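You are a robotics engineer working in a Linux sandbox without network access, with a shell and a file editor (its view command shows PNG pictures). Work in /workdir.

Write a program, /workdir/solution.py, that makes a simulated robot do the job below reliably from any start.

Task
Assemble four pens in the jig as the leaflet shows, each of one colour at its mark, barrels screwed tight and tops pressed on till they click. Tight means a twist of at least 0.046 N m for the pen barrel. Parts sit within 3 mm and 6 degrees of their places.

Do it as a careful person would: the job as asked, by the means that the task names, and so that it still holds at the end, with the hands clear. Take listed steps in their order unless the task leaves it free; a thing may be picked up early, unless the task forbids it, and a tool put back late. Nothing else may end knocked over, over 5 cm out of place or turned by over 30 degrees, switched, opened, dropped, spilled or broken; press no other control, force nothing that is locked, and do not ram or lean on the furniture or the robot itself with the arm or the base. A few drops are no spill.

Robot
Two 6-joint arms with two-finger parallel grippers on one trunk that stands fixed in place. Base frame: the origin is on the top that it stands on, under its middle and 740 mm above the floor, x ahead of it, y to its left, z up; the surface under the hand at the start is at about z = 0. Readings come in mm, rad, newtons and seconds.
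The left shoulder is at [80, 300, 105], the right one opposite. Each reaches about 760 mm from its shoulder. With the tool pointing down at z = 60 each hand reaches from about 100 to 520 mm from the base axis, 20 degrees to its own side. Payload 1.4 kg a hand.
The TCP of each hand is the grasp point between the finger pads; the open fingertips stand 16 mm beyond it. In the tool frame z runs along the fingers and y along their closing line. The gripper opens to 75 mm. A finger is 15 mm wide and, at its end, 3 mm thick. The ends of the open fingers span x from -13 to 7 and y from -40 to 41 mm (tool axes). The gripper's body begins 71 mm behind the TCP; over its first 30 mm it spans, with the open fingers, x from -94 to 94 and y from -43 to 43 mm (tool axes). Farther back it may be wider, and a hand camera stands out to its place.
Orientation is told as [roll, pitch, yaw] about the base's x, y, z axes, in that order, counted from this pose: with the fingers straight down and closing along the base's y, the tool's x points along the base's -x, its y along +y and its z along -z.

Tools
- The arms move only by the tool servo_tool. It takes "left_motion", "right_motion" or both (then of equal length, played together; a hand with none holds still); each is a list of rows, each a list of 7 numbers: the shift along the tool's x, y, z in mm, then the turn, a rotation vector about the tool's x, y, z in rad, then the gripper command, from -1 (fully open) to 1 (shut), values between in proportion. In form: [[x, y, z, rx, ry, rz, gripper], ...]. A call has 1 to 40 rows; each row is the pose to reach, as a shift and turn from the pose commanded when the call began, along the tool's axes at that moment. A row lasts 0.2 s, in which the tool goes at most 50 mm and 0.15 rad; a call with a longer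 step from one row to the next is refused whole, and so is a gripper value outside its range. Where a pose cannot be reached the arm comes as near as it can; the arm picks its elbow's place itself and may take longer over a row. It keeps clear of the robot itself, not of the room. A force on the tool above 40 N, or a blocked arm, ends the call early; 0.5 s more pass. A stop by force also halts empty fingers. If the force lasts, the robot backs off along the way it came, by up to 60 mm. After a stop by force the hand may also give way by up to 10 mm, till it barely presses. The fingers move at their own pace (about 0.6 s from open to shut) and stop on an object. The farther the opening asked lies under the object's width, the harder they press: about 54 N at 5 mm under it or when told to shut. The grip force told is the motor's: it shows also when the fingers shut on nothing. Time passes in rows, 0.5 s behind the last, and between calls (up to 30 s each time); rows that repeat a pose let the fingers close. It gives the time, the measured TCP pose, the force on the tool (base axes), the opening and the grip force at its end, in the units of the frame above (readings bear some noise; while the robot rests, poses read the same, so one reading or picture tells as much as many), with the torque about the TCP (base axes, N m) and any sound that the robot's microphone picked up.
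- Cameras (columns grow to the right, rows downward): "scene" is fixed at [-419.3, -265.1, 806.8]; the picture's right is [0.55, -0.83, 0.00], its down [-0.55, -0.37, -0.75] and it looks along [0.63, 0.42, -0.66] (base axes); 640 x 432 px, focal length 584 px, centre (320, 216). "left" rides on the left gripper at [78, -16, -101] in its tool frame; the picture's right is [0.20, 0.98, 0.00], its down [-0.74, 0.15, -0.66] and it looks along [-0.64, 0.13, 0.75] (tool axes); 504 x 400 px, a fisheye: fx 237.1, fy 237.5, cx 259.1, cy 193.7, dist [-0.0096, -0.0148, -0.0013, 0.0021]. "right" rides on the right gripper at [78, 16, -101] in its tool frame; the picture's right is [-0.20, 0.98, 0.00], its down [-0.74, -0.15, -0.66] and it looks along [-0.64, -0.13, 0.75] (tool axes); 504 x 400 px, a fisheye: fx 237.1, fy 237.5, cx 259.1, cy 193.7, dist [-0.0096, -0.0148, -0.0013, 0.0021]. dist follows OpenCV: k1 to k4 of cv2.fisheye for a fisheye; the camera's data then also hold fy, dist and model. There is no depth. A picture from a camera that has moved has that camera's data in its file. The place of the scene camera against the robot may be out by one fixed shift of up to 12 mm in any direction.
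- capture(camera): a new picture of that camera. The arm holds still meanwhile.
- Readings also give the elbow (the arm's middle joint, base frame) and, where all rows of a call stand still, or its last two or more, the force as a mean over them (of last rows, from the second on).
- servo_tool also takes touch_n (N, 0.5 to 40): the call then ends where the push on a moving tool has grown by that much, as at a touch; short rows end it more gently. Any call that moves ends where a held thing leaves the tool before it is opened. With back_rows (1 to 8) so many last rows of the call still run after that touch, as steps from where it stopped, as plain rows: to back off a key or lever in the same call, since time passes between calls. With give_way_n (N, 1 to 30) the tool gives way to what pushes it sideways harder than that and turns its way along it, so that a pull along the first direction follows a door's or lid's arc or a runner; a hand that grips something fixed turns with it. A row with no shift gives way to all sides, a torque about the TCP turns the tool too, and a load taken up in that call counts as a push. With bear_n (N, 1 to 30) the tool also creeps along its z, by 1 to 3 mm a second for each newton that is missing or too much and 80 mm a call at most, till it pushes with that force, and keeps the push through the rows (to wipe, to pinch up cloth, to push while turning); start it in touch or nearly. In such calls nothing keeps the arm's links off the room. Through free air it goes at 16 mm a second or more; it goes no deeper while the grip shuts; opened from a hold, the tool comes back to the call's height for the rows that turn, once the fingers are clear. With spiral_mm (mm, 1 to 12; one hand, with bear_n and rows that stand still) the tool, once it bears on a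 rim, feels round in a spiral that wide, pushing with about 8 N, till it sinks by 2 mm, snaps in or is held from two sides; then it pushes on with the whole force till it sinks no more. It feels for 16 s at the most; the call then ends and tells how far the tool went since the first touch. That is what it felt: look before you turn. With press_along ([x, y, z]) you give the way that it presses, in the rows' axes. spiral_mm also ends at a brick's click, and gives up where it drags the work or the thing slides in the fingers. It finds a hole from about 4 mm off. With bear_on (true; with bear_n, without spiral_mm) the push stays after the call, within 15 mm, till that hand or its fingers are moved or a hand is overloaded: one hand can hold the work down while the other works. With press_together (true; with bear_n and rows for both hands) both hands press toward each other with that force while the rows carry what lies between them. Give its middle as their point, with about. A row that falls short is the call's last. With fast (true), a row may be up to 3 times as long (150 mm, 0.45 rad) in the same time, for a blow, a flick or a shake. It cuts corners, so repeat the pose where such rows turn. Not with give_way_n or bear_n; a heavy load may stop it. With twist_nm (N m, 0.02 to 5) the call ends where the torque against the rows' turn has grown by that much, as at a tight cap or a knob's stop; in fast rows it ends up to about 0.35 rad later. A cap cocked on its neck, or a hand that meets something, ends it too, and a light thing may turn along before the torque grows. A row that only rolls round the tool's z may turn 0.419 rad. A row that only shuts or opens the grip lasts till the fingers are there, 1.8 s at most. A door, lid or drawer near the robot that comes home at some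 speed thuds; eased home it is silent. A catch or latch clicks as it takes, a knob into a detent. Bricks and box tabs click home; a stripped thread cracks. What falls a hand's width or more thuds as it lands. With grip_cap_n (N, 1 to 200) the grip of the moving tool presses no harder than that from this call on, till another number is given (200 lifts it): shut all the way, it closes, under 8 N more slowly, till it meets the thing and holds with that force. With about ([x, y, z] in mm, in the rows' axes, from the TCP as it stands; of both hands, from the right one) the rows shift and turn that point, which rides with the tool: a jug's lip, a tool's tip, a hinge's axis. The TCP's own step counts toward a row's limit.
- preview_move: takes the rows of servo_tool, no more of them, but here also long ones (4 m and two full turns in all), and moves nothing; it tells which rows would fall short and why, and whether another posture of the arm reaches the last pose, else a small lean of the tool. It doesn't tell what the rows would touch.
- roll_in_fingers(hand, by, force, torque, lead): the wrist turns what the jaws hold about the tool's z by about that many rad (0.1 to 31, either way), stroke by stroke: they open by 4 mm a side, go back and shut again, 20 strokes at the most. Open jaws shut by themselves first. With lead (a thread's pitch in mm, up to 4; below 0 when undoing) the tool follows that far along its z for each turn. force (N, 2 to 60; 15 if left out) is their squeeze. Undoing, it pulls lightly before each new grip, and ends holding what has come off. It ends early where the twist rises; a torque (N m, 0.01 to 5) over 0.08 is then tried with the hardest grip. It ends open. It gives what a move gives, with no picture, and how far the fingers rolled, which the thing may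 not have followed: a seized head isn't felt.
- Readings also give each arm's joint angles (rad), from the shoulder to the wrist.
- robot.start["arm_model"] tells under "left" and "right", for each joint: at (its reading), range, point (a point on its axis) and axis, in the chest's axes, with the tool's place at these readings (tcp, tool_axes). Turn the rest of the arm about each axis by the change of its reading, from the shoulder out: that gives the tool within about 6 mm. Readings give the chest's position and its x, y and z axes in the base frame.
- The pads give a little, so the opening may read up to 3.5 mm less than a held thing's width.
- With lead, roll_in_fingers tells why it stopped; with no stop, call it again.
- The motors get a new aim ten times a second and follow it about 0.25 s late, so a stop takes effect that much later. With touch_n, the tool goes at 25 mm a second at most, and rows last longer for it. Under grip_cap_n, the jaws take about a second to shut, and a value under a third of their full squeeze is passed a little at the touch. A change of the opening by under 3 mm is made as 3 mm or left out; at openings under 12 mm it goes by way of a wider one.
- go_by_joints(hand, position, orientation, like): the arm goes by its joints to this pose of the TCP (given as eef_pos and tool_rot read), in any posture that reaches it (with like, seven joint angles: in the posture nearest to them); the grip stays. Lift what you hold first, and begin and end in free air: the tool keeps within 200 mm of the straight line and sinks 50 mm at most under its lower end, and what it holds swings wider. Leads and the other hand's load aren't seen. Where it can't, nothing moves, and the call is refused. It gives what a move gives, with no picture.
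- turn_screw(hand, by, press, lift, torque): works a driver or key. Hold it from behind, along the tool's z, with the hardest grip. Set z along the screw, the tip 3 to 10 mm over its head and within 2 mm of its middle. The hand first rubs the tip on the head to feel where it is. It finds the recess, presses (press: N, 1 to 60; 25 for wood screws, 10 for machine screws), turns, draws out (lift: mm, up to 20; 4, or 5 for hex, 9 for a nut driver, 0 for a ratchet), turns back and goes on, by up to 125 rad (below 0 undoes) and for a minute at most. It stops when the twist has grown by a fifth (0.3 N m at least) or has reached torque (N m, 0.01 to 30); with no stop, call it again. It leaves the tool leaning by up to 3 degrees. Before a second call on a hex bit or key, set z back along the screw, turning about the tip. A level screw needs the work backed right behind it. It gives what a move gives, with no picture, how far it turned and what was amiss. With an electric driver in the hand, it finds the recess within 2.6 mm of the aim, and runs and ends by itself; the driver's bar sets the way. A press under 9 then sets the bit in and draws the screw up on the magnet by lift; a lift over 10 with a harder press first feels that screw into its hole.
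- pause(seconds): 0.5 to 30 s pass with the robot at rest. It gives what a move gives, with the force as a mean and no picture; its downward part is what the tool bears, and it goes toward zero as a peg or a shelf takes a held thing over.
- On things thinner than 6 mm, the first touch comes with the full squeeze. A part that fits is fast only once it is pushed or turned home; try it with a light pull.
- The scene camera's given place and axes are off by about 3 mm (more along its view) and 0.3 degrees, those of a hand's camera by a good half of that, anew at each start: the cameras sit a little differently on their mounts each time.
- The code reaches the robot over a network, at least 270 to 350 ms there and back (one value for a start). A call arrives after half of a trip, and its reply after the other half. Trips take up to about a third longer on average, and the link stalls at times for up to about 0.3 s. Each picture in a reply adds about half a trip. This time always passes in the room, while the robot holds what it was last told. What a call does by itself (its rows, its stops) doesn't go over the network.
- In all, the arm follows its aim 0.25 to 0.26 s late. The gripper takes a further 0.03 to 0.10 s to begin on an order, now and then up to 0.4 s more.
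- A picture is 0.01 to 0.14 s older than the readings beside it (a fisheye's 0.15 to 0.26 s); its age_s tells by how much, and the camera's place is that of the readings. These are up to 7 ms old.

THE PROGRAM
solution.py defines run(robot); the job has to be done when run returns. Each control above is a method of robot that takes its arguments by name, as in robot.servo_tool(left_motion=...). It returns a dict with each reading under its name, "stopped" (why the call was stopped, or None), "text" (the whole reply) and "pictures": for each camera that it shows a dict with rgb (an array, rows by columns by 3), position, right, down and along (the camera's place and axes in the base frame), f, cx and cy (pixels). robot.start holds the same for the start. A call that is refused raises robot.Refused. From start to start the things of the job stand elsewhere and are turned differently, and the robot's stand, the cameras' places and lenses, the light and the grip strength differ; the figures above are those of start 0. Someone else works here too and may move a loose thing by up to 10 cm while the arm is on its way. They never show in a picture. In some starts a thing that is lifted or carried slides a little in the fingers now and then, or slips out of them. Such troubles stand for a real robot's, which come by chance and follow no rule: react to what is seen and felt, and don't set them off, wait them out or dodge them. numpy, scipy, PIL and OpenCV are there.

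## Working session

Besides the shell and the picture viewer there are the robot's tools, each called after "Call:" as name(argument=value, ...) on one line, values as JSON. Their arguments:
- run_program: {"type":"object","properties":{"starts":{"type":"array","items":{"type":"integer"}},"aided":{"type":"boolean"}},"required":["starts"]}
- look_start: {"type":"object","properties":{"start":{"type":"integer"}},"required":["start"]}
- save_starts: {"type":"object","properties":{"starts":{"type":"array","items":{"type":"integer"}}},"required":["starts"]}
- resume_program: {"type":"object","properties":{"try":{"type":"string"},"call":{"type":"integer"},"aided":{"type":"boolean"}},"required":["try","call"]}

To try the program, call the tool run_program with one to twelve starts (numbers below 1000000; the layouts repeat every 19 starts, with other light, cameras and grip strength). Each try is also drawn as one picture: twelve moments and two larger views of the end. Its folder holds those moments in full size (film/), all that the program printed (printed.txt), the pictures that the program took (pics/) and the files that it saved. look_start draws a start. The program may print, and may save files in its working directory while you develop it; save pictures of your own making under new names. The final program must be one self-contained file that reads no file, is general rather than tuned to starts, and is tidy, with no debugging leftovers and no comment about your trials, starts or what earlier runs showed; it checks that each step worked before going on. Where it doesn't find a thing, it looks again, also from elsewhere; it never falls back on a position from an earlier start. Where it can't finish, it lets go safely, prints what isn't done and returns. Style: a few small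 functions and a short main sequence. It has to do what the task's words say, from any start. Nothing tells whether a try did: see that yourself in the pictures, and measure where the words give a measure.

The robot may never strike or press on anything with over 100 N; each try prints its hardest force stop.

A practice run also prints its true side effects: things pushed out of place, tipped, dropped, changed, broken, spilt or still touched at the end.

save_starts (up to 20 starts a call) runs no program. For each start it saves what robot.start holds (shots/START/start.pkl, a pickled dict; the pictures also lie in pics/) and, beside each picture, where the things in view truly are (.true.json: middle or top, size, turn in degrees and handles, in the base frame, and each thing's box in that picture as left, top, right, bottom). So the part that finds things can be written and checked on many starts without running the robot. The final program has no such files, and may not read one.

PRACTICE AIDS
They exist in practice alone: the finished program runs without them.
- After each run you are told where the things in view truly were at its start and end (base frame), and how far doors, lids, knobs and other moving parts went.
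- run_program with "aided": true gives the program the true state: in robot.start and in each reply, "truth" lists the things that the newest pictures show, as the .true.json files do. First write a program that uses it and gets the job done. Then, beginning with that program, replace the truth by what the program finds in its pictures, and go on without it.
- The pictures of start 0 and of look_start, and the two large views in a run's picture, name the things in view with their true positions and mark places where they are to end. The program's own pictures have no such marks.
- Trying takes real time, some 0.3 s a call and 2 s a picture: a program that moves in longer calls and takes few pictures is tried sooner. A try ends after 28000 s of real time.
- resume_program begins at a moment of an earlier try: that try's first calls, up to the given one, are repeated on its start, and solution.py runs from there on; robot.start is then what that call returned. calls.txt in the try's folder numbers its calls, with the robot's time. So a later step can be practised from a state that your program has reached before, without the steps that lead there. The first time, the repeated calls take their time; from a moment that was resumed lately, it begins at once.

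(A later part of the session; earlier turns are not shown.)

Call:
run_program(starts=[1,3,5,7,13,15,25,31], aided=true)

```text
start 1: the program ran to its end; ended at 592 s after 319 calls; force stops 0; side effects: none; picture: runs/033_start1/film.png
truly, at the start (base frame, mm): pen grip middle [305.0, 205.0, 33.0], turned -90.0 degrees; ink refill middle [254.0, 264.0, 52.0], turned -90.0 degrees; pen grip middle [205.0, 205.0, 33.0], turned -80.0 degrees; ink refill middle [354.0, 264.0, 52.0], turned -90.0 degrees; pen grip middle [355.0, 205.0, 33.0], turned -70.0 degrees; pen grip middle [255.0, 205.0, 33.0], turned -60.0 degrees; ink refill middle [304.0, 264.0, 52.0], turned -90.0 degrees; pen barrel middle [355.0, -160.0, 38.0], turned -90.0 degrees; pen top middle [205.0, -232.0, 42.0], turned -90.0 degrees; pen barrel middle [255.0, -160.0, 38.0], turned -90.0 degrees; pen top middle [305.0, -232.0, 42.0], turned -90.0 degrees; pen barrel middle [305.0, -160.0, 38.0], turned -90.0 degrees; pen top middle [255.0, -232.0, 42.0], turned -90.0 degrees; pen barrel middle [205.0, -160.0, 38.0], turned -90.0 degrees; pen top middle [355.0, -232.0, 42.0], turned -90.0 degrees; large thumb nut middle [280.0, 430.0, 16.0], turned 90.0 degrees
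truly, at the end (base frame, mm): pen grip middle [305.0, 205.0, 33.0], turned -90.0 degrees; ink refill middle [254.0, 264.0, 52.0], turned -90.0 degrees; pen grip middle [230.0, 48.0, 34.0], turned 150.0 degrees; ink refill middle [354.0, 264.0, 52.0], turned -90.0 degrees; pen grip middle [355.0, 205.0, 33.0], turned -70.0 degrees; ink refill middle [204.0, 264.0, 52.0], turned -90.0 degrees; pen grip middle [255.0, 205.0, 33.0], turned -60.0 degrees; ink refill middle [304.0, 264.0, 52.0], turned -90.0 degrees; pen barrel middle [344.0, -168.0, 60.0], turned -86.0 degrees; pen top middle [205.0, -232.0, 42.0], turned -90.0 degrees; pen barrel middle [255.0, -160.0, 38.0], turned -90.0 degrees; pen top middle [305.0, -232.0, 42.0], turned -90.0 degrees; pen barrel middle [305.0, -160.0, 38.0], turned -90.0 degrees; pen top middle [255.0, -232.0, 42.0], turned -90.0 degrees; pen barrel middle [205.0, -160.0, 38.0], turned -90.0 degrees; pen top middle [355.0, -232.0, 42.0], turned -90.0 degrees
30:DROP rack red grip; 30:red grip: let fall; 96:red grip: the left arm did not get through: out of reach; 123:FAILED red grip; 124:black grip: the left arm did not get through: out of reach; 148:black refill: the left arm did not get through: out of reach; 171:FAILED black refill; 172:blue grip: the left arm did not get through: out of reach; 196:blue refill: the left arm did not get through: out of reach; 220:blue barrel: the left arm did not get through: out of reach; 232:blue barrel: the right arm did not get through: out of reach; 251:DROP rack blue barrel; 251:blue barrel: let fall; 313:blue barrel: it is nowhere to be seen; 316:FAILED blue barrel | real 543

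start 3: the program ran to its end; ended at 529 s after 200 calls; force stops 0; side effects: none; picture: runs/033_start3/film.png
truly, at the start (base frame, mm): pen grip middle [255.0, 205.0, 33.0], turned -90.0 degrees; ink refill middle [204.0, 264.0, 52.0], turned -90.0 degrees; ink refill middle [304.0, 264.0, 52.0], turned -90.0 degrees; pen grip middle [305.0, 205.0, 33.0], turned -70.0 degrees; ink refill middle [254.0, 264.0, 52.0], turned -90.0 degrees; pen barrel middle [305.0, -160.0, 38.0], turned -90.0 degrees; pen top middle [155.0, -232.0, 42.0], turned -90.0 degrees; pen barrel middle [205.0, -160.0, 38.0], turned -90.0 degrees; pen top middle [255.0, -232.0, 42.0], turned -90.0 degrees; pen barrel middle [255.0, -160.0, 38.0], turned -90.0 degrees; pen top middle [205.0, -232.0, 42.0], turned -90.0 degrees; pen barrel middle [155.0, -160.0, 38.0], turned -90.0 degrees; pen top middle [305.0, -232.0, 42.0], turned -90.0 degrees; large thumb nut middle [230.0, 430.0, 16.0], turned 90.0 degrees; leaflet middle [491.0, -51.0, 133.0], turned -87.0 degrees; large thumb nut middle [170.0, 430.0, 16.0], turned 90.0 degrees
truly, at the end (base frame, mm): pen grip middle [255.0, 205.0, 33.0], turned -90.0 degrees; ink refill middle [204.0, 264.0, 52.0], turned -90.0 degrees; pen grip middle [180.0, 48.0, 34.0], turned -30.0 degrees; ink refill middle [181.0, 49.0, 67.0], turned -125.0 degrees; pen grip middle [305.0, 205.0, 33.0], turned -70.0 degrees; ink refill middle [154.0, 264.0, 52.0], turned -90.0 degrees; pen grip middle [205.0, 205.0, 33.0], turned -60.0 degrees; ink refill middle [254.0, 264.0, 52.0], turned -90.0 degrees; pen barrel middle [305.0, -160.0, 38.0], turned -90.0 degrees; pen top middle [155.0, -232.0, 42.0], turned -90.0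 degrees; pen barrel middle [224.0, -160.0, 54.0], turned -98.0 degrees; pen top middle [255.0, -232.0, 42.0], turned -90.0 degrees; pen barrel middle [255.0, -160.0, 38.0], turned -90.0 degrees; pen top middle [205.0, -232.0, 42.0], turned -90.0 degrees; pen barrel middle [155.0, -160.0, 38.0], turned -90.0 degrees; pen top middle [305.0, -232.0, 42.0], turned -90.0 degrees
35:DROP mouth red grip; 35:red grip: let fall; 50:OK red grip; 75:DROP mouth red refill; 75:red refill: let fall; 91:OK red refill; 106:DROP rack red barrel; 106:red barrel: let fall; 122:red barrel: it is not where it was seen; 196:FAILED red barrel | real 403

start 5: the program ran to its end; ended at 1988 s after 557 calls; force stops 0; side effects: none; picture: runs/033_start5/film.png
truly, at the start (base frame, mm): pen grip middle [355.0, 155.0, 33.0], turned -90.0 degrees; ink refill middle [304.0, 214.0, 52.0], turned -90.0 degrees; pen grip middle [255.0, 155.0, 33.0], turned -80.0 degrees; ink refill middle [404.0, 214.0, 52.0], turned -90.0 degrees; pen grip middle [405.0, 155.0, 33.0], turned -70.0 degrees; ink refill middle [254.0, 214.0, 52.0], turned -90.0 degrees; pen grip middle [305.0, 155.0, 33.0], turned -60.0 degrees; ink refill middle [354.0, 214.0, 52.0], turned -90.0 degrees; pen barrel middle [405.0, -210.0, 38.0], turned -90.0 degrees; pen top middle [255.0, -282.0, 42.0], turned -90.0 degrees; pen barrel middle [305.0, -210.0, 38.0], turned -90.0 degrees; pen top middle [355.0, -282.0, 42.0], turned -90.0 degrees; pen barrel middle [355.0, -210.0, 38.0], turned -90.0 degrees; pen top middle [305.0, -282.0, 42.0], turned -90.0 degrees; pen barrel middle [255.0, -210.0, 38.0], turned -90.0 degrees; pen top middle [405.0, -282.0, 42.0], turned -90.0 degrees
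truly, at the end (base frame, mm): pen grip middle [355.0, 155.0, 33.0], turned -90.0 degrees; ink refill middle [304.0, 214.0, 52.0], turned -90.0 degrees; pen grip middle [280.0, -2.0, 34.0], turned -91.0 degrees; pen grip middle [405.0, 155.0, 33.0], turned -70.0 degrees; ink refill middle [254.0, 214.0, 52.0], turned -90.0 degrees; pen grip middle [305.0, 155.0, 33.0], turned -60.0 degrees; ink refill middle [354.0, 214.0, 52.0], turned -90.0 degrees; pen barrel middle [405.0, -210.0, 38.0], turned -90.0 degrees; pen top middle [255.0, -282.0, 42.0], turned -90.0 degrees; pen barrel middle [285.0, 0.0, 99.0], turned 87.0 degrees; pen top middle [355.0, -282.0, 42.0], turned -90.0 degrees; pen barrel middle [355.0, -210.0, 38.0], turned -90.0 degrees; pen top middle [305.0, -282.0, 42.0], turned -90.0 degrees; pen barrel middle [255.0, -210.0, 38.0], turned -90.0 degrees; pen top middle [405.0, -282.0, 42.0], turned -90.0 degrees; large thumb nut middle [270.0, 380.0, 16.0], turned 90.0 degrees
43:DROP mouth red grip; 43:red grip: let fall; 61:OK red grip; 84:DROP pen red refill; 84:red refill: let fall; 101:OK red refill; 115:DROP rack red barrel; 115:red barrel: let fall; 180:OK red barrel; 232:red barrel: it does not get tight | real 1391

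start 7: the program ran to its end; ended at 659 s after 247 calls; force stops 0; side effects: none; picture: runs/033_start7/film.png
truly, at the start (base frame, mm): pen grip middle [305.0, 205.0, 33.0], turned -90.0 degrees; ink refill middle [254.0, 264.0, 52.0], turned -90.0 degrees; pen grip middle [205.0, 205.0, 33.0], turned -80.0 degrees; ink refill middle [354.0, 264.0, 52.0], turned -90.0 degrees; pen grip middle [355.0, 205.0, 33.0], turned -70.0 degrees; ink refill middle [204.0, 264.0, 52.0], turned -90.0 degrees; pen grip middle [255.0, 205.0, 33.0], turned -60.0 degrees; ink refill middle [304.0, 264.0, 52.0], turned -90.0 degrees; pen barrel middle [355.0, -160.0, 38.0], turned -90.0 degrees; pen top middle [205.0, -232.0, 42.0], turned -90.0 degrees; pen barrel middle [255.0, -160.0, 38.0], turned -90.0 degrees; pen top middle [305.0, -232.0, 42.0], turned -90.0 degrees; pen barrel middle [305.0, -160.0, 38.0], turned -90.0 degrees; pen top middle [255.0, -232.0, 42.0], turned -90.0 degrees; pen barrel middle [205.0, -160.0, 38.0], turned -90.0 degrees; pen top middle [355.0, -232.0, 42.0], turned -90.0 degrees
truly, at the end (base frame, mm): pen grip middle [305.0, 205.0, 33.0], turned -90.0 degrees; ink refill middle [254.0, 264.0, 52.0], turned -90.0 degrees; pen grip middle [205.0, 205.0, 33.0], turned -80.0 degrees; ink refill middle [354.0, 264.0, 52.0], turned -90.0 degrees; pen grip middle [230.0, -8.0, 34.0], turned -30.0 degrees; pen grip middle [255.0, 205.0, 33.0], turned -60.0 degrees; ink refill middle [304.0, 264.0, 52.0], turned -90.0 degrees; pen barrel middle [355.0, -160.0, 38.0], turned -90.0 degrees; pen top middle [205.0, -232.0, 42.0], turned -90.0 degrees; pen barrel middle [255.0, -160.0, 38.0], turned -90.0 degrees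; pen top middle [305.0, -232.0, 42.0], turned -90.0 degrees; pen barrel middle [230.0, -8.0, 91.0], turned -73.0 degrees; pen top middle [413.0, -27.0, 6.0], turned 173.0 degrees; pen barrel middle [205.0, -160.0, 38.0], turned -90.0 degrees; pen top middle [355.0, -232.0, 42.0], turned -90.0 degrees; large thumb nut middle [220.0, 430.0, 16.0], turned 90.0 degrees
28:DROP rack green grip; 28:green grip: let fall; 65:OK green grip; 92:DROP mouth green refill; 92:green refill: let fall; 110:OK green refill; 138:DROP mouth green barrel; 138:green barrel: let fall; 154:OK green barrel; 216:DROP pen green top; 216:green top: let fall; 230:green top: it has fallen over, and its clip cannot be set fr; 245:FAILED green top | real 512

start 13: the program ran to its end; ended at 1298 s after 570 calls; force stops 0; side effects: none; picture: runs/033_start13/film.png
truly, at the start (base frame, mm): pen grip middle [305.0, 255.0, 33.0], turned -90.0 degrees; ink refill middle [254.0, 314.0, 52.0], turned -90.0 degrees; pen grip middle [205.0, 255.0, 33.0], turned -80.0 degrees; ink refill middle [354.0, 314.0, 52.0], turned -90.0 degrees; pen grip middle [355.0, 255.0, 33.0], turned -70.0 degrees; ink refill middle [204.0, 314.0, 52.0], turned -90.0 degrees; pen grip middle [255.0, 255.0, 33.0], turned -60.0 degrees; ink refill middle [304.0, 314.0, 52.0], turned -90.0 degrees; pen barrel middle [355.0, -110.0, 38.0], turned -90.0 degrees; pen top middle [205.0, -182.0, 42.0], turned -90.0 degrees; pen barrel middle [255.0, -110.0, 38.0], turned -90.0 degrees; pen top middle [305.0, -182.0, 42.0], turned -90.0 degrees; pen barrel middle [305.0, -110.0, 38.0], turned -90.0 degrees; pen top middle [255.0, -182.0, 42.0], turned -90.0 degrees; pen barrel middle [205.0,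 -110.0, 38.0], turned -90.0 degrees; pen top middle [355.0, -182.0, 42.0], turned -90.0 degrees
truly, at the end (base frame, mm): pen grip middle [230.0, 154.0, 34.0], turned -90.0 degrees; ink refill middle [230.0, 155.0, 67.0], turned -103.0 degrees; pen grip middle [230.0, 98.0, 34.0], turned -30.0 degrees; ink refill middle [227.0, 98.0, 67.0], turned -16.0 degrees; pen grip middle [355.0, 255.0, 33.0], turned -70.0 degrees; ink refill middle [204.0, 314.0, 52.0], turned -90.0 degrees; pen grip middle [255.0, 255.0, 33.0], turned -60.0 degrees; ink refill middle [303.0, 313.0, 52.0], turned -88.0 degrees; pen barrel middle [348.0, -103.0, 61.0], turned -90.0 degrees; pen top middle [205.0, -182.0, 42.0], turned -90.0 degrees; pen barrel middle [255.0, -110.0, 38.0], turned -90.0 degrees; pen top middle [305.0, -182.0, 42.0], turned -90.0 degrees; pen barrel middle [305.0, -110.0, 38.0], turned -90.0 degrees; pen top middle [255.0, -182.0, 42.0], turned -90.0 degrees; pen barrel middle [205.0, -110.0, 38.0], turned -90.0 degrees; pen top middle [355.0, -182.0, 42.0], turned -90.0 degrees
36:DROP red grip [229. 124. 178.]; 36:red grip: let fall; 77:OK red grip; 93:DROP red refill [342. 258. 214.]; 93:red refill: let fall; 161:red refill: it does not sit right; 170:red refill: it is not where it was seen; 202:red refill: it is nowhere to be seen; 268:FAILED red refill; 340:blue barrel: the left arm cannot reach that far; 395:blue barrel: it is not where it was seen; 567:FAILED blue barrel | real 906

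start 15: the program ran to its end; ended at 531 s after 174 calls; force stops 0; side effects: none; picture: runs/033_start15/film.png
truly, at the start (base frame, mm): pen grip middle [355.0, 155.0, 33.0], turned -90.0 degrees; ink refill middle [304.0, 214.0, 52.0], turned -90.0 degrees; pen grip middle [255.0, 155.0, 33.0], turned -80.0 degrees; ink refill middle [404.0, 214.0, 52.0], turned -90.0 degrees; pen grip middle [405.0, 155.0, 33.0], turned -70.0 degrees; ink refill middle [254.0, 214.0, 52.0], turned -90.0 degrees; pen grip middle [305.0, 155.0, 33.0], turned -60.0 degrees; ink refill middle [354.0, 214.0, 52.0], turned -90.0 degrees; pen barrel middle [405.0, -210.0, 38.0], turned -90.0 degrees; pen top middle [255.0, -282.0, 42.0], turned -90.0 degrees; pen barrel middle [305.0, -210.0, 38.0], turned -90.0 degrees; pen top middle [355.0, -282.0, 42.0], turned -90.0 degrees; pen barrel middle [355.0, -210.0, 38.0], turned -90.0 degrees; pen top middle [305.0, -282.0, 42.0], turned -90.0 degrees; pen barrel middle [255.0, -210.0, 38.0], turned -90.0 degrees; pen top middle [405.0, -282.0, 42.0], turned -90.0 degrees
truly, at the end (base frame, mm): pen grip middle [355.0, 155.0, 33.0], turned -90.0 degrees; ink refill middle [304.0, 214.0, 52.0], turned -90.0 degrees; pen grip middle [255.0, 155.0, 33.0], turned -80.0 degrees; ink refill middle [404.0, 214.0, 52.0], turned -90.0 degrees; pen grip middle [405.0, 155.0, 33.0], turned -70.0 degrees; ink refill middle [254.0, 214.0, 52.0], turned -90.0 degrees; pen grip middle [280.0, -114.0, 34.0], turned -30.0 degrees; ink refill middle [280.0, -116.0, 67.0], turned -123.0 degrees; pen barrel middle [405.0, -210.0, 38.0], turned -90.0 degrees; pen top middle [255.0, -282.0, 42.0], turned -90.0 degrees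; pen barrel middle [305.0, -210.0, 38.0], turned -90.0 degrees; pen top middle [355.0, -282.0, 42.0], turned -90.0 degrees; pen barrel middle [355.0, -210.0, 38.0], turned -90.0 degrees; pen top middle [305.0, -282.0, 42.0], turned -90.0 degrees; pen barrel middle [129.0, -271.0, 7.0], turned -64.0 degrees; pen top middle [405.0, -282.0, 42.0], turned -90.0 degrees
41:DROP rack black grip; 41:black grip: let fall; 82:OK black grip; 116:DROP mouth black refill; 116:black refill: let fall; 133:OK black refill; 145:DROP rack black barrel; 145:black barrel: let fall; 157:black barrel: it lies where the fingers cannot get at it; 172:FAILED black barrel | real 592

start 25: the program ran to its end; ended at 688 s after 333 calls; force stops 1, the hardest at 48 N; side effects: none; picture: runs/033_start25/film.png
truly, at the start (base frame, mm): pen grip middle [355.0, 305.0, 33.0], turned -90.0 degrees; ink refill middle [304.0, 364.0, 52.0], turned -90.0 degrees; pen grip middle [255.0, 305.0, 33.0], turned -80.0 degrees; ink refill middle [404.0, 364.0, 52.0], turned -90.0 degrees; pen grip middle [405.0, 305.0, 33.0], turned -70.0 degrees; ink refill middle [254.0, 364.0, 52.0], turned -90.0 degrees; pen grip middle [305.0, 305.0, 33.0], turned -60.0 degrees; ink refill middle [354.0, 364.0, 52.0], turned -90.0 degrees; pen barrel middle [405.0, -60.0, 38.0], turned -90.0 degrees; pen top middle [255.0, -132.0, 42.0], turned -90.0 degrees; pen barrel middle [305.0, -60.0, 38.0], turned -90.0 degrees; pen top middle [355.0, -132.0, 42.0], turned -90.0 degrees; pen barrel middle [355.0, -60.0, 38.0], turned -90.0 degrees; pen top middle [305.0, -132.0, 42.0], turned -90.0 degrees; pen barrel middle [255.0, -60.0, 38.0], turned -90.0 degrees; pen top middle [405.0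, -132.0, 42.0], turned -90.0 degrees
truly, at the end (base frame, mm): pen grip middle [346.0, 314.0, 42.0], turned -82.0 degrees; ink refill middle [304.0, 364.0, 52.0], turned -90.0 degrees; pen grip middle [280.0, 148.0, 34.0], turned -90.0 degrees; ink refill middle [360.0, 347.0, 33.0], turned -75.0 degrees; pen grip middle [405.0, 305.0, 33.0], turned -70.0 degrees; ink refill middle [254.0, 364.0, 52.0], turned -90.0 degrees; pen grip middle [303.0, 305.0, 33.0], turned -60.0 degrees; ink refill middle [357.0, 364.0, 52.0], turned -87.0 degrees; pen barrel middle [405.0, -60.0, 38.0], turned -90.0 degrees; pen top middle [255.0, -132.0, 42.0], turned -90.0 degrees; pen barrel middle [305.0, -60.0, 38.0], turned -90.0 degrees; pen top middle [355.0, -132.0, 42.0], turned -90.0 degrees; pen barrel middle [355.0, -60.0, 38.0], turned -90.0 degrees; pen top middle [305.0, -132.0, 42.0], turned -90.0 degrees; pen barrel middle [225.0, -22.0, 7.0], turned -46.0 degrees; pen top middle [405.0, -132.0, 42.0], turned -90.0 degrees
35:DROP rack blue grip; 35:blue grip: let fall; 50:blue grip: it is not where it was seen; 111:FAILED blue grip; 163:DROP red refill [393. 261. 217.]; 163:red refill: let fall; 181:red refill: row 1 steps farther than a row can; nothing move; 189:   STOP servo_tool stopped in row 5 (left hand): the force o; 189:red refill: the left arm did not get through: stopped in row; 193:red refill: the left arm did not get through: out of reach; 204:FAILED red refill; 205:black grip: the left arm did not get through: out of reach; 229:black refill: the left arm did not get through: out of reach; 268:DROP rack black barrel; 268:black barrel: let fall; 283:black barrel: the left arm did not get through: out of reach; 331:FAILED black barrel; 332:CRASH Trouble('the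 left arm did not get through: out of reac | real 642

start 31: the program ran to its end; ended at 520 s after 212 calls; force stops 0; side effects: none; picture: runs/033_start31/film.png
truly, at the start (base frame, mm): pen grip middle [355.0, 205.0, 33.0], turned -90.0 degrees; ink refill middle [304.0, 264.0, 52.0], turned -90.0 degrees; pen grip middle [255.0, 205.0, 33.0], turned -80.0 degrees; ink refill middle [404.0, 264.0, 52.0], turned -90.0 degrees; pen grip middle [405.0, 205.0, 33.0], turned -70.0 degrees; ink refill middle [254.0, 264.0, 52.0], turned -90.0 degrees; pen grip middle [305.0, 205.0, 33.0], turned -60.0 degrees; ink refill middle [354.0, 264.0, 52.0], turned -90.0 degrees; pen barrel middle [405.0, -160.0, 38.0], turned -90.0 degrees; pen top middle [255.0, -232.0, 42.0], turned -90.0 degrees; pen barrel middle [305.0, -160.0, 38.0], turned -90.0 degrees; pen top middle [355.0, -232.0, 42.0], turned -90.0 degrees; pen barrel middle [355.0, -160.0, 38.0], turned -90.0 degrees; pen top middle [305.0, -232.0, 42.0], turned -90.0 degrees; pen barrel middle [255.0, -160.0, 38.0], turned -90.0 degrees; pen top middle [405.0, -232.0, 42.0], turned -90.0 degrees
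truly, at the end (base frame, mm): pen grip middle [353.0, 172.0, 6.0], turned 90.0 degrees; ink refill middle [304.0, 264.0, 52.0], turned -90.0 degrees; pen grip middle [255.0, 205.0, 33.0], turned -80.0 degrees; ink refill middle [404.0, 264.0, 52.0], turned -90.0 degrees; pen grip middle [405.0, 205.0, 33.0], turned -70.0 degrees; ink refill middle [254.0, 264.0, 52.0], turned -90.0 degrees; pen grip middle [280.0, -64.0, 34.0], turned -90.0 degrees; ink refill middle [283.0, -64.0, 67.0], turned -124.0 degrees; pen barrel middle [405.0, -160.0, 38.0], turned -90.0 degrees; pen top middle [255.0, -232.0, 42.0], turned -90.0 degrees; pen barrel middle [305.0, -160.0, 38.0], turned -90.0 degrees; pen top middle [355.0, -232.0, 42.0], turned -90.0 degrees; pen barrel middle [355.0, -160.0, 38.0], turned -90.0 degrees; pen top middle [305.0, -232.0, 42.0], turned -90.0 degrees; pen barrel middle [258.0, -134.0, 7.0], turned -90.0 degrees; pen top middle [405.0, -232.0, 42.0], turned -90.0 degrees
41:DROP pen blue grip; 41:blue grip: let fall; 53:blue grip: it lies where the fingers cannot get at it; 68:FAILED blue grip; 130:DROP mouth black refill; 130:black refill: let fall; 163:OK black refill; 182:DROP pen black barrel; 182:black barrel: let fall; 195:black barrel: it lies where the fingers cannot get at it; 210:FAILED black barrel | real 455
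```

```bash
cd /workdir; cp dev/solution_027.py solution.py; wc -l solution.py dev/src/*; ls dev | head -100; ls runs | tail -20
```

```text
  1277 solution.py
   186 dev/src/1_geometry.py
   210 dev/src/2_vision.py
   231 dev/src/3_arm.py
   271 dev/src/4_bench.py
   580 dev/src/5_job.py
  2755 total
a1.py
a2.py
a3.py
a4.py
a5.py
a6.py
base.py
bias.py
build.py
core.py
dbg.py
dry.py
e1.py
e2.py
e3.py
e4.py
e5.py
e6.py
e7.py
e8.py
ed.py
exp_508.py
exp_barrel.py
exp_drop.py
exp_fall.py
exp_fall2.py
exp_turn.py
exp_watch.py
fl1.py
fl10.py
fl11.py
fl12.py
fl13.py
fl14.py
fl2.py
fl3.py
fl4.py
fl5.py
fl6.pkl
fl6.py
fl7.pkl
fl7.py
fl8.py
fl9.py
hard.py
hook.py
kin.py
m1.py
m2.pkl
m2.py
mkcore.py
p1.py
p2.py
p3.py
p4.py
replay.py
sheet.py
solution_027.py
src
src_015
src_017
src_020
src_022
src_024
src_027
t1.py
t10.py
t11.py
t12.py
t13.py
t14.py
t15.py
t16.py
t17.py
t18.py
t19.py
t2.py
t3.py
t4.py
t5.py
t6.py
t7.py
t8.py
t9.py
vis.py
z.py
029_start12
029_start2
029_start4
029_start6
030_start0
030_start10
030_start12
030_start2
030_start4
030_start6
031_start508
032_start508
033_start1
033_start13
033_start15
033_start25
033_start3
033_start31
033_start5
033_start7
```

```bash
cd /workdir/dev; cat src/3_arm.py src/4_bench.py
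```

```text
# ---------------------------------------------------------------- arms

FRICTION = np.array([12, 20, -25, 18, 11, -13]) / 1000  # how far each joint trails its command, rad
STIFFNESS = np.array([80, 80, 80, 10, 10, 10]) * 1000  # N mm per rad
WRIST_LAG = np.array([0, 0, 0, 0.6, 0.6, 0.6])  # rows by which the wrist is later than the arm
STRETCHED = 0.7  # the elbow's angle at which the arm is as good as straight
OPEN = 75
PINCH = frame(8 * Z)  # the middle of the pads, in the tool's frame


class Arm:
    """One arm. Its true joint angles are its readings plus an offset that the pictures tell."""

    def __init__(self, robot, side):
        self.robot, self.side = robot, side
        model = robot.start["arm_model"][side]
        chest = frame_of(robot.start["chest position"], robot.start["chest axes"])
        self.used = [k for k, axis in enumerate(model["axis"]) if any(axis)]
        axes = np.array(model["axis"])[self.used] @ chest[:3, :3].T
        self.axes = axes / norm(axes, axis=1, keepdims=True)
        self.pivots = apply(chest, model["point"])[self.used]
        self.rest = np.array(model["at"])[self.used]
        self.limits = np.array(model["range"])[self.used].T
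        self.rest_pose = chest @ frame_of(model["tcp"], model["tool_axes"])
        self.offset, self.doubt = np.zeros(6), 0.04
        self.outward = np.sign(self.pivots[0, 1])
        self.opening, self.held, self.hold, self.heard = OPEN, None, None, ""
        self.read(robot.start)
        self.resync()
        self.nominal_mount = inv(self.command) @ self.camera_pose(robot.start["pictures"][side])
        self.mount = self.nominal_mount

    def forward(self, joints):
        """The tool's pose, and each joint's twist."""
        pose, twists = np.eye(4), []
        for axis, pivot, angle in zip(self.axes, self.pivots, joints - self.rest):
            twists.append(hinge(pose[:3, :3] @ axis, apply(pose, pivot)))
            pose = pose @ frame(pivot, axis * angle) @ frame(-pivot)
        return pose @ self.rest_pose, np.array(twists)

    def inverse(self, pose, joints=None):
        if joints is None:
            heading = self.heading(pose)
            joints = self.rest + np.array([-heading, 0, 0, 0, 0, wrap(bearing(-pose[:, 0]) - heading)])
        for _ in range(40):
            now, twists = self.forward(joints)
            turn = turn_of(pose @ inv(now))
            error = np.r_[turn, pose[:3, 3] - now[:3, 3] - np.cross(turn, now[:3, 3])]
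            step = np.linalg.lstsq(twists.T, error, rcond=None)[0]
            joints = joints + step / max(1, abs(step).max() / 0.4)
            if abs(step).max() < 1e-4:
                return wrap(joints)
        return joints + np.inf

    def margin(self, pose):
        """How far, at a true pose, the joints stay from their limits and the camera from the arm's foot."""
        joints = self.inverse(pose) - self.offset
        if not np.isfinite(joints).all():
            return -1
        camera = (self.forward(joints)[0] @ self.mount)[:3, 3]
        foot = norm(camera - (*self.pivots[0, :2], min(camera[2], self.pivots[1, 2]))) - 89
        return min((joints - self.limits[0]).min(), (self.limits[1] - joints).min(), joints[2] - STRETCHED, foot / 150)

    def reach(self, pose, joints=None):
        """The joint command for a true pose."""
        joints = self.inverse(pose, joints)
        if not np.isfinite(joints).all():
            raise Trouble(f"the {self.side} arm cannot reach that far")
        return np.clip(joints - self.offset, self.limits[0] + 0.03, self.limits[1] - 0.03)

    @staticmethod
    def camera_pose(picture):
        return frame_of(picture["position"], [picture[k] for k in ("right", "down", "along")])

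    def listen(self, reply):
        self.heard += "".join(line for line in reply.get("text", "").splitlines() if line.startswith("heard"))
        return reply

    def read(self, reply):
        self.reply = self.listen(reply)
        turn = Rotation.from_euler("xyz", reply[self.side + "_tool_rot"]).as_rotvec()
        self.joints = self.inverse(frame(reply[self.side + "_eef_pos"], turn) @ FINGERS_DOWN,
                                   np.array(reply[self.side + "_joint angles"])[self.used])
        self.width = reply[self.side + "_grip_width"]

    @property
    def pose(self):
        return self.forward(self.joints + self.offset)[0]

    @property
    def aimed_pose(self):
        return self.forward(self.aim + self.offset)[0]

    def view(self):
        picture = self.listen(self.robot.capture(camera=self.side))["pictures"][self.side]
        view = View(picture, self.pose @ self.mount, Body("hand", "black", hand_shape(self.width), self.pose))
        view.arm, view.joints = self, self.joints
        return view

    def looseness(self, view):
        """The freedom of a view, and of what its hand holds, through the joints' offsets."""
        twists = self.forward(view.joints + self.offset)[1]
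        return Freedom([view, view.hand] + [self.held] * bool(self.held), twists * self.doubt)

    def learn(self, view):
        self.offset = self.inverse(view.hand.pose, view.joints + self.offset) - view.joints

    def calibrate(self, views):
        """Finds the camera's place on the hand from the outline of the open fingers."""
        hand = Body("hand", "black", hand_shape(OPEN), np.eye(4))
        seen = [View(view.picture, self.mount, hand) for view in views]
        fit(seen, [hand], [], [play_of(seen, self.mount, [2] * 3, [0.002] * 3)], (10, 7, 4, 3, 2))
        self.mount = seen[0].pose
        for view in views:
            view.pose = view.hand.pose @ self.mount

    def play(self, commands, **options):
        """Runs through joint commands, one a row."""
        commands = np.clip(commands, self.limits[0] + 0.01, self.limits[1] - 0.01)
        for batch in np.split(commands, range(40, len(commands), 40)):
            poses = [self.forward(joints)[0] for joints in batch]
            steps = [inv(self.command) @ pose for pose in poses]
            rows = [np.r_[s[:3, 3], turn_of(s), 1 - 2 * self.opening / OPEN].tolist() for s in steps]
            try:
                self.read(self.robot.servo_tool(**{self.side + "_motion": rows}, **options))
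            except self.robot.Refused as refusal:
                self.resync()
                raise Trouble(str(refusal)) from refusal
            self.command, self.aim = poses[-1], batch[-1]
            if self.reply["stopped"] or "out of reach" in self.reply["text"]:
                self.resync()
                raise Trouble(f"the {self.side} arm did not get through: {self.reply['stopped'] or 'out of reach'}")

    def resync(self):
        """After a move that did not go as told, the command is taken to be where the arm is."""
        self.command, self.aim, self.settled = self.forward(self.joints)[0], self.joints, 0

    def through(self, poses):
        """Joint commands for a series of true poses."""
        path = [self.aim]
        for pose in poses:
            path.append(self.reach(pose, path[-1] + self.offset))
        return path[1:]

    def line(self, pose, pace=25, swing=0.08):
        """Joint commands along the straight line to a true pose, in steps of mm and rad."""
        start = self.aimed_pose
        step = inv(start) @ pose
        count = int(max(norm(step[:3, 3]) / pace, norm(turn_of(step)) / swing)) + 1
        return self.through(start @ frame(step[:3, 3] * share, turn_of(step) * share)
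                            for share in np.arange(1, count + 1) / count)

    def arc(self, pose):
        """Joint commands that go evenly to a true pose; they stay within the joints' limits."""
        goal = self.reach(pose)
        twists = self.forward(self.aim)[1]
        sweep = abs(goal - self.aim)
        reach = norm(twists[:, 3:] + np.cross(twists[:, :3], self.command[:3, 3]), axis=1)
        count = int(max(sweep @ reach / 36, norm(sweep) / 0.07)) + 1
        return list(np.linspace(self.aim, goal, count + 1)[1:])

    def lead(self, path):
        """A path's commands, each ahead by as much as the moving joints trail."""
        steps = np.diff([self.aim] + path, axis=0)
        pace = abs(steps).max(1, keepdims=True) + 1e-4
        return list(path + 0.75 * abs(FRICTION) * np.clip(steps / pace * 10, -1, 1))

    def move(self, path, shake=0.0, rest=2):
        commands = self.lead(path)
        commands += commands[-1:] * rest
        self.play([q + FRICTION * shake * (-1) ** (k // 2) for k, q in enumerate(commands)] + path[-1:])

    def settle(self, path, swings=12):
        """Follows a path and ends in a dying shake, which works the joints' friction off."""
        sizes = np.linspace(1.3, 0.6, swings) * (-1) ** np.arange(swings)
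        self.play(self.lead(path) + [path[-1] + FRICTION * size for size in np.repeat(sizes, 2)] + path[-1:])
        self.settled += 1
        self.command = self.forward(self.aim + (self.joints - self.aim) / min(self.settled, 2))[0]

    def grip(self, opening, force=200):
        """Opens the fingers, or shuts them and waits till they press."""
        self.opening = opening
        for _ in range(3):
            self.play([self.aim] * (3 if opening else 9), grip_cap_n=force)
            if opening or self.reply[self.side + "_gripper_force"] > 3:
                return

    def lift(self, height, pace):
        self.move(self.line(frame(height * Z) @ self.aimed_pose, pace), rest=1)

    def roll(self, pose, swing, opening, force=200):
        """Sets the fingers, then rolls the tool to a pose. Returns the twist that holds the last joint back."""
        self.opening = opening
        path = self.line(pose, swing=swing)
        commands = self.lead(path)
        early = list(commands + WRIST_LAG * np.diff([self.aim] + path, axis=0))
        self.play([self.aim] * (2 if opening else 6) + early + commands[-1:] * 4, fast=True, grip_cap_n=force)
        self.aim = path[-1]
        return (STIFFNESS * (self.aim - self.joints) * np.sign(path[-1] - path[0]))[5] / 1000

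    def press(self, joints, force):
        """From a posture, bears straight down on the pads' middle with so many newtons."""
        pose, twists = self.forward(joints + self.offset)
        lever = (twists[:, 3:] + np.cross(twists[:, :3], (pose @ PINCH)[:3, 3]))[:, 2]
        goal = joints - force * lever / STIFFNESS
        self.play(list(np.linspace(self.aim, goal, 6)[1:]) + [goal] * 3)

    def heading(self, pose):
        """The compass direction from the arm's base to a pose."""
        return bearing(pose[:3, 3] - self.pivots[0])

    def raised(self, pose, height):
        """The tool over a pose at some height, leaning out as far as it must to get there."""
        axis = frame(turn=Z * self.heading(pose))[:3, 1]
        choices = []
        for lean in np.arange(0, 0.9, 0.04):
            above = frame(turn=-axis * lean) @ pose
            above[:3, 3] = *pose[:2, 3], max(height, pose[2, 3])
            choices.append((self.margin(above), above))
            if choices[-1][0] > 0.06:
                break
        return max(choices, key=first)[1]

    def travel(self, pose, height):
        """Up to a height, over, and down to a pose."""
        start = self.aimed_pose
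        for stop in self.raised(start, height), self.raised(pose, height), pose:
            if not np.allclose(stop, self.aimed_pose, atol=0.02):
                self.move(self.arc(stop), rest=1)


# ---------------------------------------------------------------- finding things

# Where the left hand looks from (x, y, z, heading); the right one does so mirrored.
VIEWPOINTS = [(205, 105, 160, 0), (195, 200, 165, 0), (215, 320, 165, 0), (270, 170, 160, -0.6),
              (280, 80, 160, 0), (280, 260, 170, 0), (175, 120, 160, 0), (290, 350, 170, -0.2)]
ROOM = 230  # kept between the two hands
CROSSING = 240  # how far a hand may go over to the other one's side


def patches(view, colour):
    """The middles of a colour's patches."""
    _, _, stats, middles = cv2.connectedComponentsWithStats((view.labels == colour).astype(np.uint8))
    return middles[1:][stats[1:, cv2.CC_STAT_AREA] >= 20]


def make_row(kind, pose, colours):
    """A rack or the jig, followed by the four things in it."""
    pitch, foot, _ = ROWS[kind]
    return [Body("fixture", "black", FIXTURES[kind], pose)] + [
        Body(kind, colour, SHAPES[kind], pose @ frame((pitch * (k - 1.5), 0, foot)))
        for k, colour in enumerate(colours)]


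def row_guesses(view, kind):
    """Rows that a blue, a red and a green patch at the right spacing may belong to."""
    pitch, _, height = ROWS[kind]
    spots = [view.drop(patches(view, k), height)[:, :2] @ (1, 1j) for k in range(3)]
    for trio in itertools.product(*[s[(abs(s) < 650) & (s.real > 50)] for s in spots]):
        trio = np.array(trio)
        for slots in itertools.permutations(range(4), 3):
            places = pitch * (np.array(slots) - 1.5)
            spread = places - places.mean()
            direction = spread @ trio / (spread @ spread)
            middle = trio.mean() - direction * places.mean()
            forward = -direction.imag if kind == "mark" else direction.real
            if forward > 0 and abs(abs(direction) - 1) < 0.2 and abs(middle + direction * places - trio).max() < 6:
                colours = [COLOURS[slots.index(k)] if k in slots else "black" for k in range(4)]
                yield make_row(kind, frame((middle.real, middle.imag, 0), Z * np.angle(direction)), colours)


def likeness(view, row):
    """How well a row, moved within the camera's doubt, matches the picture: 0 to 1."""
    freedom = play_of(row, row[0].pose, (3, 3, 10), (0.03, 0.05, 0.03))
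    align([view], row[1:], row, freedom)
    support = fit([view], row[1:], row, [freedom], (4, 2))
    counts = np.bincount(view.features(row[1:], row, outline=True)[2], minlength=4)
    shares = [support[body] / max(count, 15) * view.overlap(body, row) for body, count in zip(row[1:], counts)]
    centre = row[0].pose[:3, 3]
    level = frame(centre - (centre - view.pose[:3, 3]) * centre[2] / (centre[2] - view.pose[2, 3]),
                  Z * bearing(row[0].pose[:, 0])) @ inv(row[0].pose)
    for body in row:
        body.pose = level @ body.pose
    return np.mean(shares) * (min(shares) > 0.08)


def sightings(view, kinds):
    """The rows that a view may show, each with its likeness."""
    guesses = [row for kind in kinds for row in row_guesses(view, kind)
               if norm((row[0].pose - view.pose)[:2, 3]) < 300]
    return [(score, row) for row in guesses if (score := likeness(view, row)) > 0.2]


def best_rows(guesses):
    """The likeliest choice of one row of each kind, no two in the same place."""
    kinds, places, best = list(ROWS), [], {}
    for score, row in sorted(guesses, key=first, reverse=True):
        places.append(row[0].pose)
        place = next(k for k, pose in enumerate(places)
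                     if (abs(apply(inv(pose), row[0].pose[:3, 3])[:2]) < (120, 36)).all())
        best.setdefault((kinds.index(row[1].kind), place), (score, row))
    scores = np.zeros((len(kinds), len(places)))
    for cell, (score, _) in best.items():
        scores[cell] = score
    return {kinds[cell[0]]: best[cell][1] for cell in zip(*linear_sum_assignment(-scores)) if cell in best}


def match(views, part, pose, bodies):
    """How well some views show a part at a pose: 0 to 1."""
    near = [body for body in bodies if body is not part and norm((body.pose - pose)[:2, 3]) < 130]
    return np.mean([view.overlap(Body(part.kind, part.colour, part.solids, pose), near) for view in views])


def find_hold(view, views, bodies):
    """Looks for a held part where it may have slid or tipped in the fingers; returns the play that it has there."""
    part = view.arm.held
    slid = max(range(-12, 13, 3), key=lambda d: match(views, part, part.pose @ frame(d * Z), bodies) - abs(d) / 200)
    part.pose = part.pose @ frame(slid * Z)
    freedom = play_of([part], view.hand.pose @ PINCH, (1, 0.3, 1.5), (0.015, 0.05, 0.02))
    align(views, [part], bodies, freedom)
    return freedom


class Bench:
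    """Both arms, and where everything is as far as the pictures have told."""

    def __init__(self, robot):
        self.arms = [Arm(robot, "left"), Arm(robot, "right")]
        self.rows = {}
        self.pens = {colour: [] for colour in COLOURS}
        self.wobbles = {colour: [] for colour in COLOURS}
        self.views, self.support = [], {}

    @property
    def bodies(self):
        return [body for row in self.rows.values() for body in row if not body.missing]

    @property
    def landmarks(self):
        held = [arm.held for arm in self.arms]
        return [body for body in self.bodies if body not in held]

    @property
    def middle(self):
        return np.mean([self.socket(colour)[:3, 3] for colour in COLOURS], axis=0)

    def part(self, kind, colour):
        return next(body for body in self.rows[kind][1:] if body.colour == colour)

    def socket(self, colour):
        """The pose of the socket behind a colour's mark, at the height of the table."""
        return self.part("mark", colour).pose @ frame((0, 28.8, -ROWS["mark"][1]))

    def other(self, arm):
        return self.arms[arm is self.arms[0]]

    def holder(self, part):
        return next((arm for arm in self.arms if arm.held is part), None)

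    def at_pen(self, part):
        return norm((part.pose - self.socket(part.colour))[:2, 3]) < 15

    def by_distance(self, pose):
        return sorted(self.arms, key=lambda arm: norm(pose[:2, 3] - arm.pivots[0, :2]))

    def clearance(self, arm):
        """The height at which a hand, with what it holds, passes over everything."""
        tops = [apply(body.pose, solid.points)[:, 2].max() for body in self.landmarks for solid in body.solids]
        return max(tops, default=120) + 20 + (norm(arm.hold[:3, 3]) if arm.held else 18)

    def has_room(self, pose, opening, part):
        """Whether a hand at a pose is clear of the fixtures, and well clear of all parts but one."""
        hand = Body("hand", "black", hand_shape(opening), pose)
        return all(hand.gap(body) > 4 * (body.kind != "fixture") for body in self.landmarks if body is not part)

    def stand_by(self, arm, pose):
        """Sets a hand beside a place, out of the other's way, with its camera on that place."""
        x, y, z = pose[:3, 3]
        spot = np.array([min(x + 20, 300), y + ROOM * arm.outward, np.clip(z + 50, self.clearance(arm), 190)])
        if norm(spot - arm.aimed_pose[:3, 3]) > 15:
            arm.travel(frame(spot) @ attitude(-0.55 * arm.outward, 0.35), self.clearance(arm))

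    def park(self, arm):
        arm.travel(frame((240, 280 * arm.outward, 190)) @ attitude(0, 0.3), self.clearance(arm))

    def go(self, arm, pose):
        """Takes a hand over everything to a pose; the other one makes room first."""
        other = self.other(arm)
        if (other.aimed_pose[1, 3] - pose[1, 3]) * other.outward < ROOM - 15:
            self.stand_by(other, frame((280, *pose[1:3, 3])))
        arm.travel(pose, self.clearance(arm))

    def survey(self):
        """Finds the jig and the racks, looking from more places while any is missing."""
        views = []
        for number, (x, y, z, heading) in enumerate(VIEWPOINTS):
            for arm in self.arms:
                self.go(arm, frame((x, y * arm.outward, z)) @ attitude(heading * arm.outward, 0.2))
                views.append(arm.view())
                arm.calibrate([view for view in views if view.arm is arm])
            if number >= 2 and self.chart(views):
                self.find_hexagons(views)
                return self.centre(views)
        raise Trouble("could not find the jig and all four racks")

    def chart(self, views):
        """Ties the views together by the rows that they share, adding each row as it comes up."""
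        rough = best_rows([guess for view in views for guess in sightings(view, ROWS)])
        self.rows = {}
        for number, view in enumerate(views * 2):
            view.hand.pose = view.arm.forward(view.joints + view.arm.offset)[0]
            view.pose = view.hand.pose @ view.arm.mount
            if self.rows:
                align([view], self.bodies, self.bodies, view.arm.looseness(view))
                fit([view], self.bodies, self.bodies, [view.arm.looseness(view)])
            guesses = [(score, row) for score, row in sightings(view, [kind for kind in rough if kind not in self.rows])
                       if norm((row[0].pose - rough[row[1].kind][0].pose)[:2, 3]) < 40]
            self.rows.update(best_rows(guesses))
            if self.rows:
                self.adjust(views[:number + 1])
                view.arm.learn(view)
                view.arm.doubt = 0.02
        scores = sorted(self.borne_out(row, views) for row in self.rows.values())
        return len(scores) == len(ROWS) and scores[1] > 0.5

    def borne_out(self, row, views):
        """How well the best view shows a row as it is charted; the thin refills never show well."""
        return max(np.mean([match([view], part, part.pose, self.bodies) for part in row[1:]]) for view in views)

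    def adjust(self, views):
        rows = [play_of(row, row[0].pose, (10, 10, 0), (0, 0, 0.05)) for row in self.rows.values()]
        leans = [play_of([part], part.pose, (0.3, 0.3, 0), (0.02, 0.02, 0)) for part in self.rows.get("refill", [])[1:]]
        fit(views, self.bodies, self.bodies, [v.arm.looseness(v) for v in views] + rows + leans, (7, 5, 3, 2))

    def find_hexagons(self, views):
        """How each grip is turned shows in its width from different sides."""
        for grip in self.rows.get("grip", [])[1:]:
            start, results = grip.pose, []
            for angle in np.radians(np.arange(0, 60, 12)):
                grip.pose = start @ frame(turn=Z * angle)
                freedom = play_of([grip], grip.pose, (0.3, 0.3, 0), (0, 0, 0.2))
                results.append((fit(views, [grip], self.bodies, [freedom], (2, 2))[grip], grip.pose))
            grip.pose = max(results, key=first)[1]

    def centre(self, views):
        """Shifts the whole map to where each arm's joint offsets come out most alike in all views."""
        def shift(x):
            return frame((x[0], x[1], 0), Z * x[2] / 300)

        def misfit(x):
            offsets = [np.array([arm.inverse(shift(x) @ v.hand.pose, v.joints) - v.joints
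                                 for v in views if v.arm is arm]) for arm in self.arms]
            return np.concatenate([(o - 0.9 * o.mean(0)).ravel() for o in offsets])

        best = shift(least_squares(misfit, np.ones(3), diff_step=0.01).x)
        for thing in self.bodies + views + [view.hand for view in views]:
            thing.pose = best @ thing.pose
        for view in views:
            view.arm.learn(view)
            view.arm.doubt = 0.012

    def seat(self, part, height):
        """Notes that a part is in its pen, which has some play in its socket, as the part has in the pen."""
        pen, socket = self.pens[part.colour], self.socket(part.colour)
        base = pen[0].pose if pen else socket
        part.pose = base @ upright(Z * (height - base[2, 3]), bearing((inv(base) @ part.pose)[:, 0]))
        if part not in pen:
            pen.append(part)
        if len(pen) == 1:
            self.wobbles[part.colour] = [play_of(pen, socket @ frame(20 * Z), (0.3, 0.3, 0), (0.025, 0.025, 0))]
        else:
            lean = 0.025 if part.kind == "refill" else 0.012
            self.wobbles[part.colour][1:] = [play_of([part], part.pose, (0.2, 0.2, 0), (lean, lean, 0))]

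    def unseat(self, part, rise):
        self.pens[part.colour].remove(part)
        del self.wobbles[part.colour][-1]
        part.pose = frame(rise * Z) @ part.pose

    def look(self, arms, colour, loose=()):
        """Takes a picture with each arm; updates the arms, what they hold, the pens and the loose freedoms."""
        views = [arm.view() for arm in arms]
        bodies = self.bodies + [view.hand for view in views]
        holders = [view for view in views if view.arm.held]
        for view in holders:
            view.arm.held.pose = view.hand.pose @ view.arm.hold
        freedoms = [view.arm.looseness(view) for view in views]
        for view, freedom in zip(views, freedoms):
            align([view], [body for body in self.landmarks if body.kind != "fixture"], bodies, freedom)
        if len(self.pens[colour]) > 1:
            for wobble in self.wobbles[colour]:
                align(views, self.pens[colour], bodies, wobble)
        for view in holders:
            freedoms.append(find_hold(view, views, bodies))
        self.support = fit(views, self.bodies, bodies, [*freedoms, *sum(self.wobbles.values(), []), *loose])
        for view in views:
            view.arm.learn(view)
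        for view in holders:
            view.arm.hold = inv(view.hand.pose) @ view.arm.held.pose
        self.views = views
```

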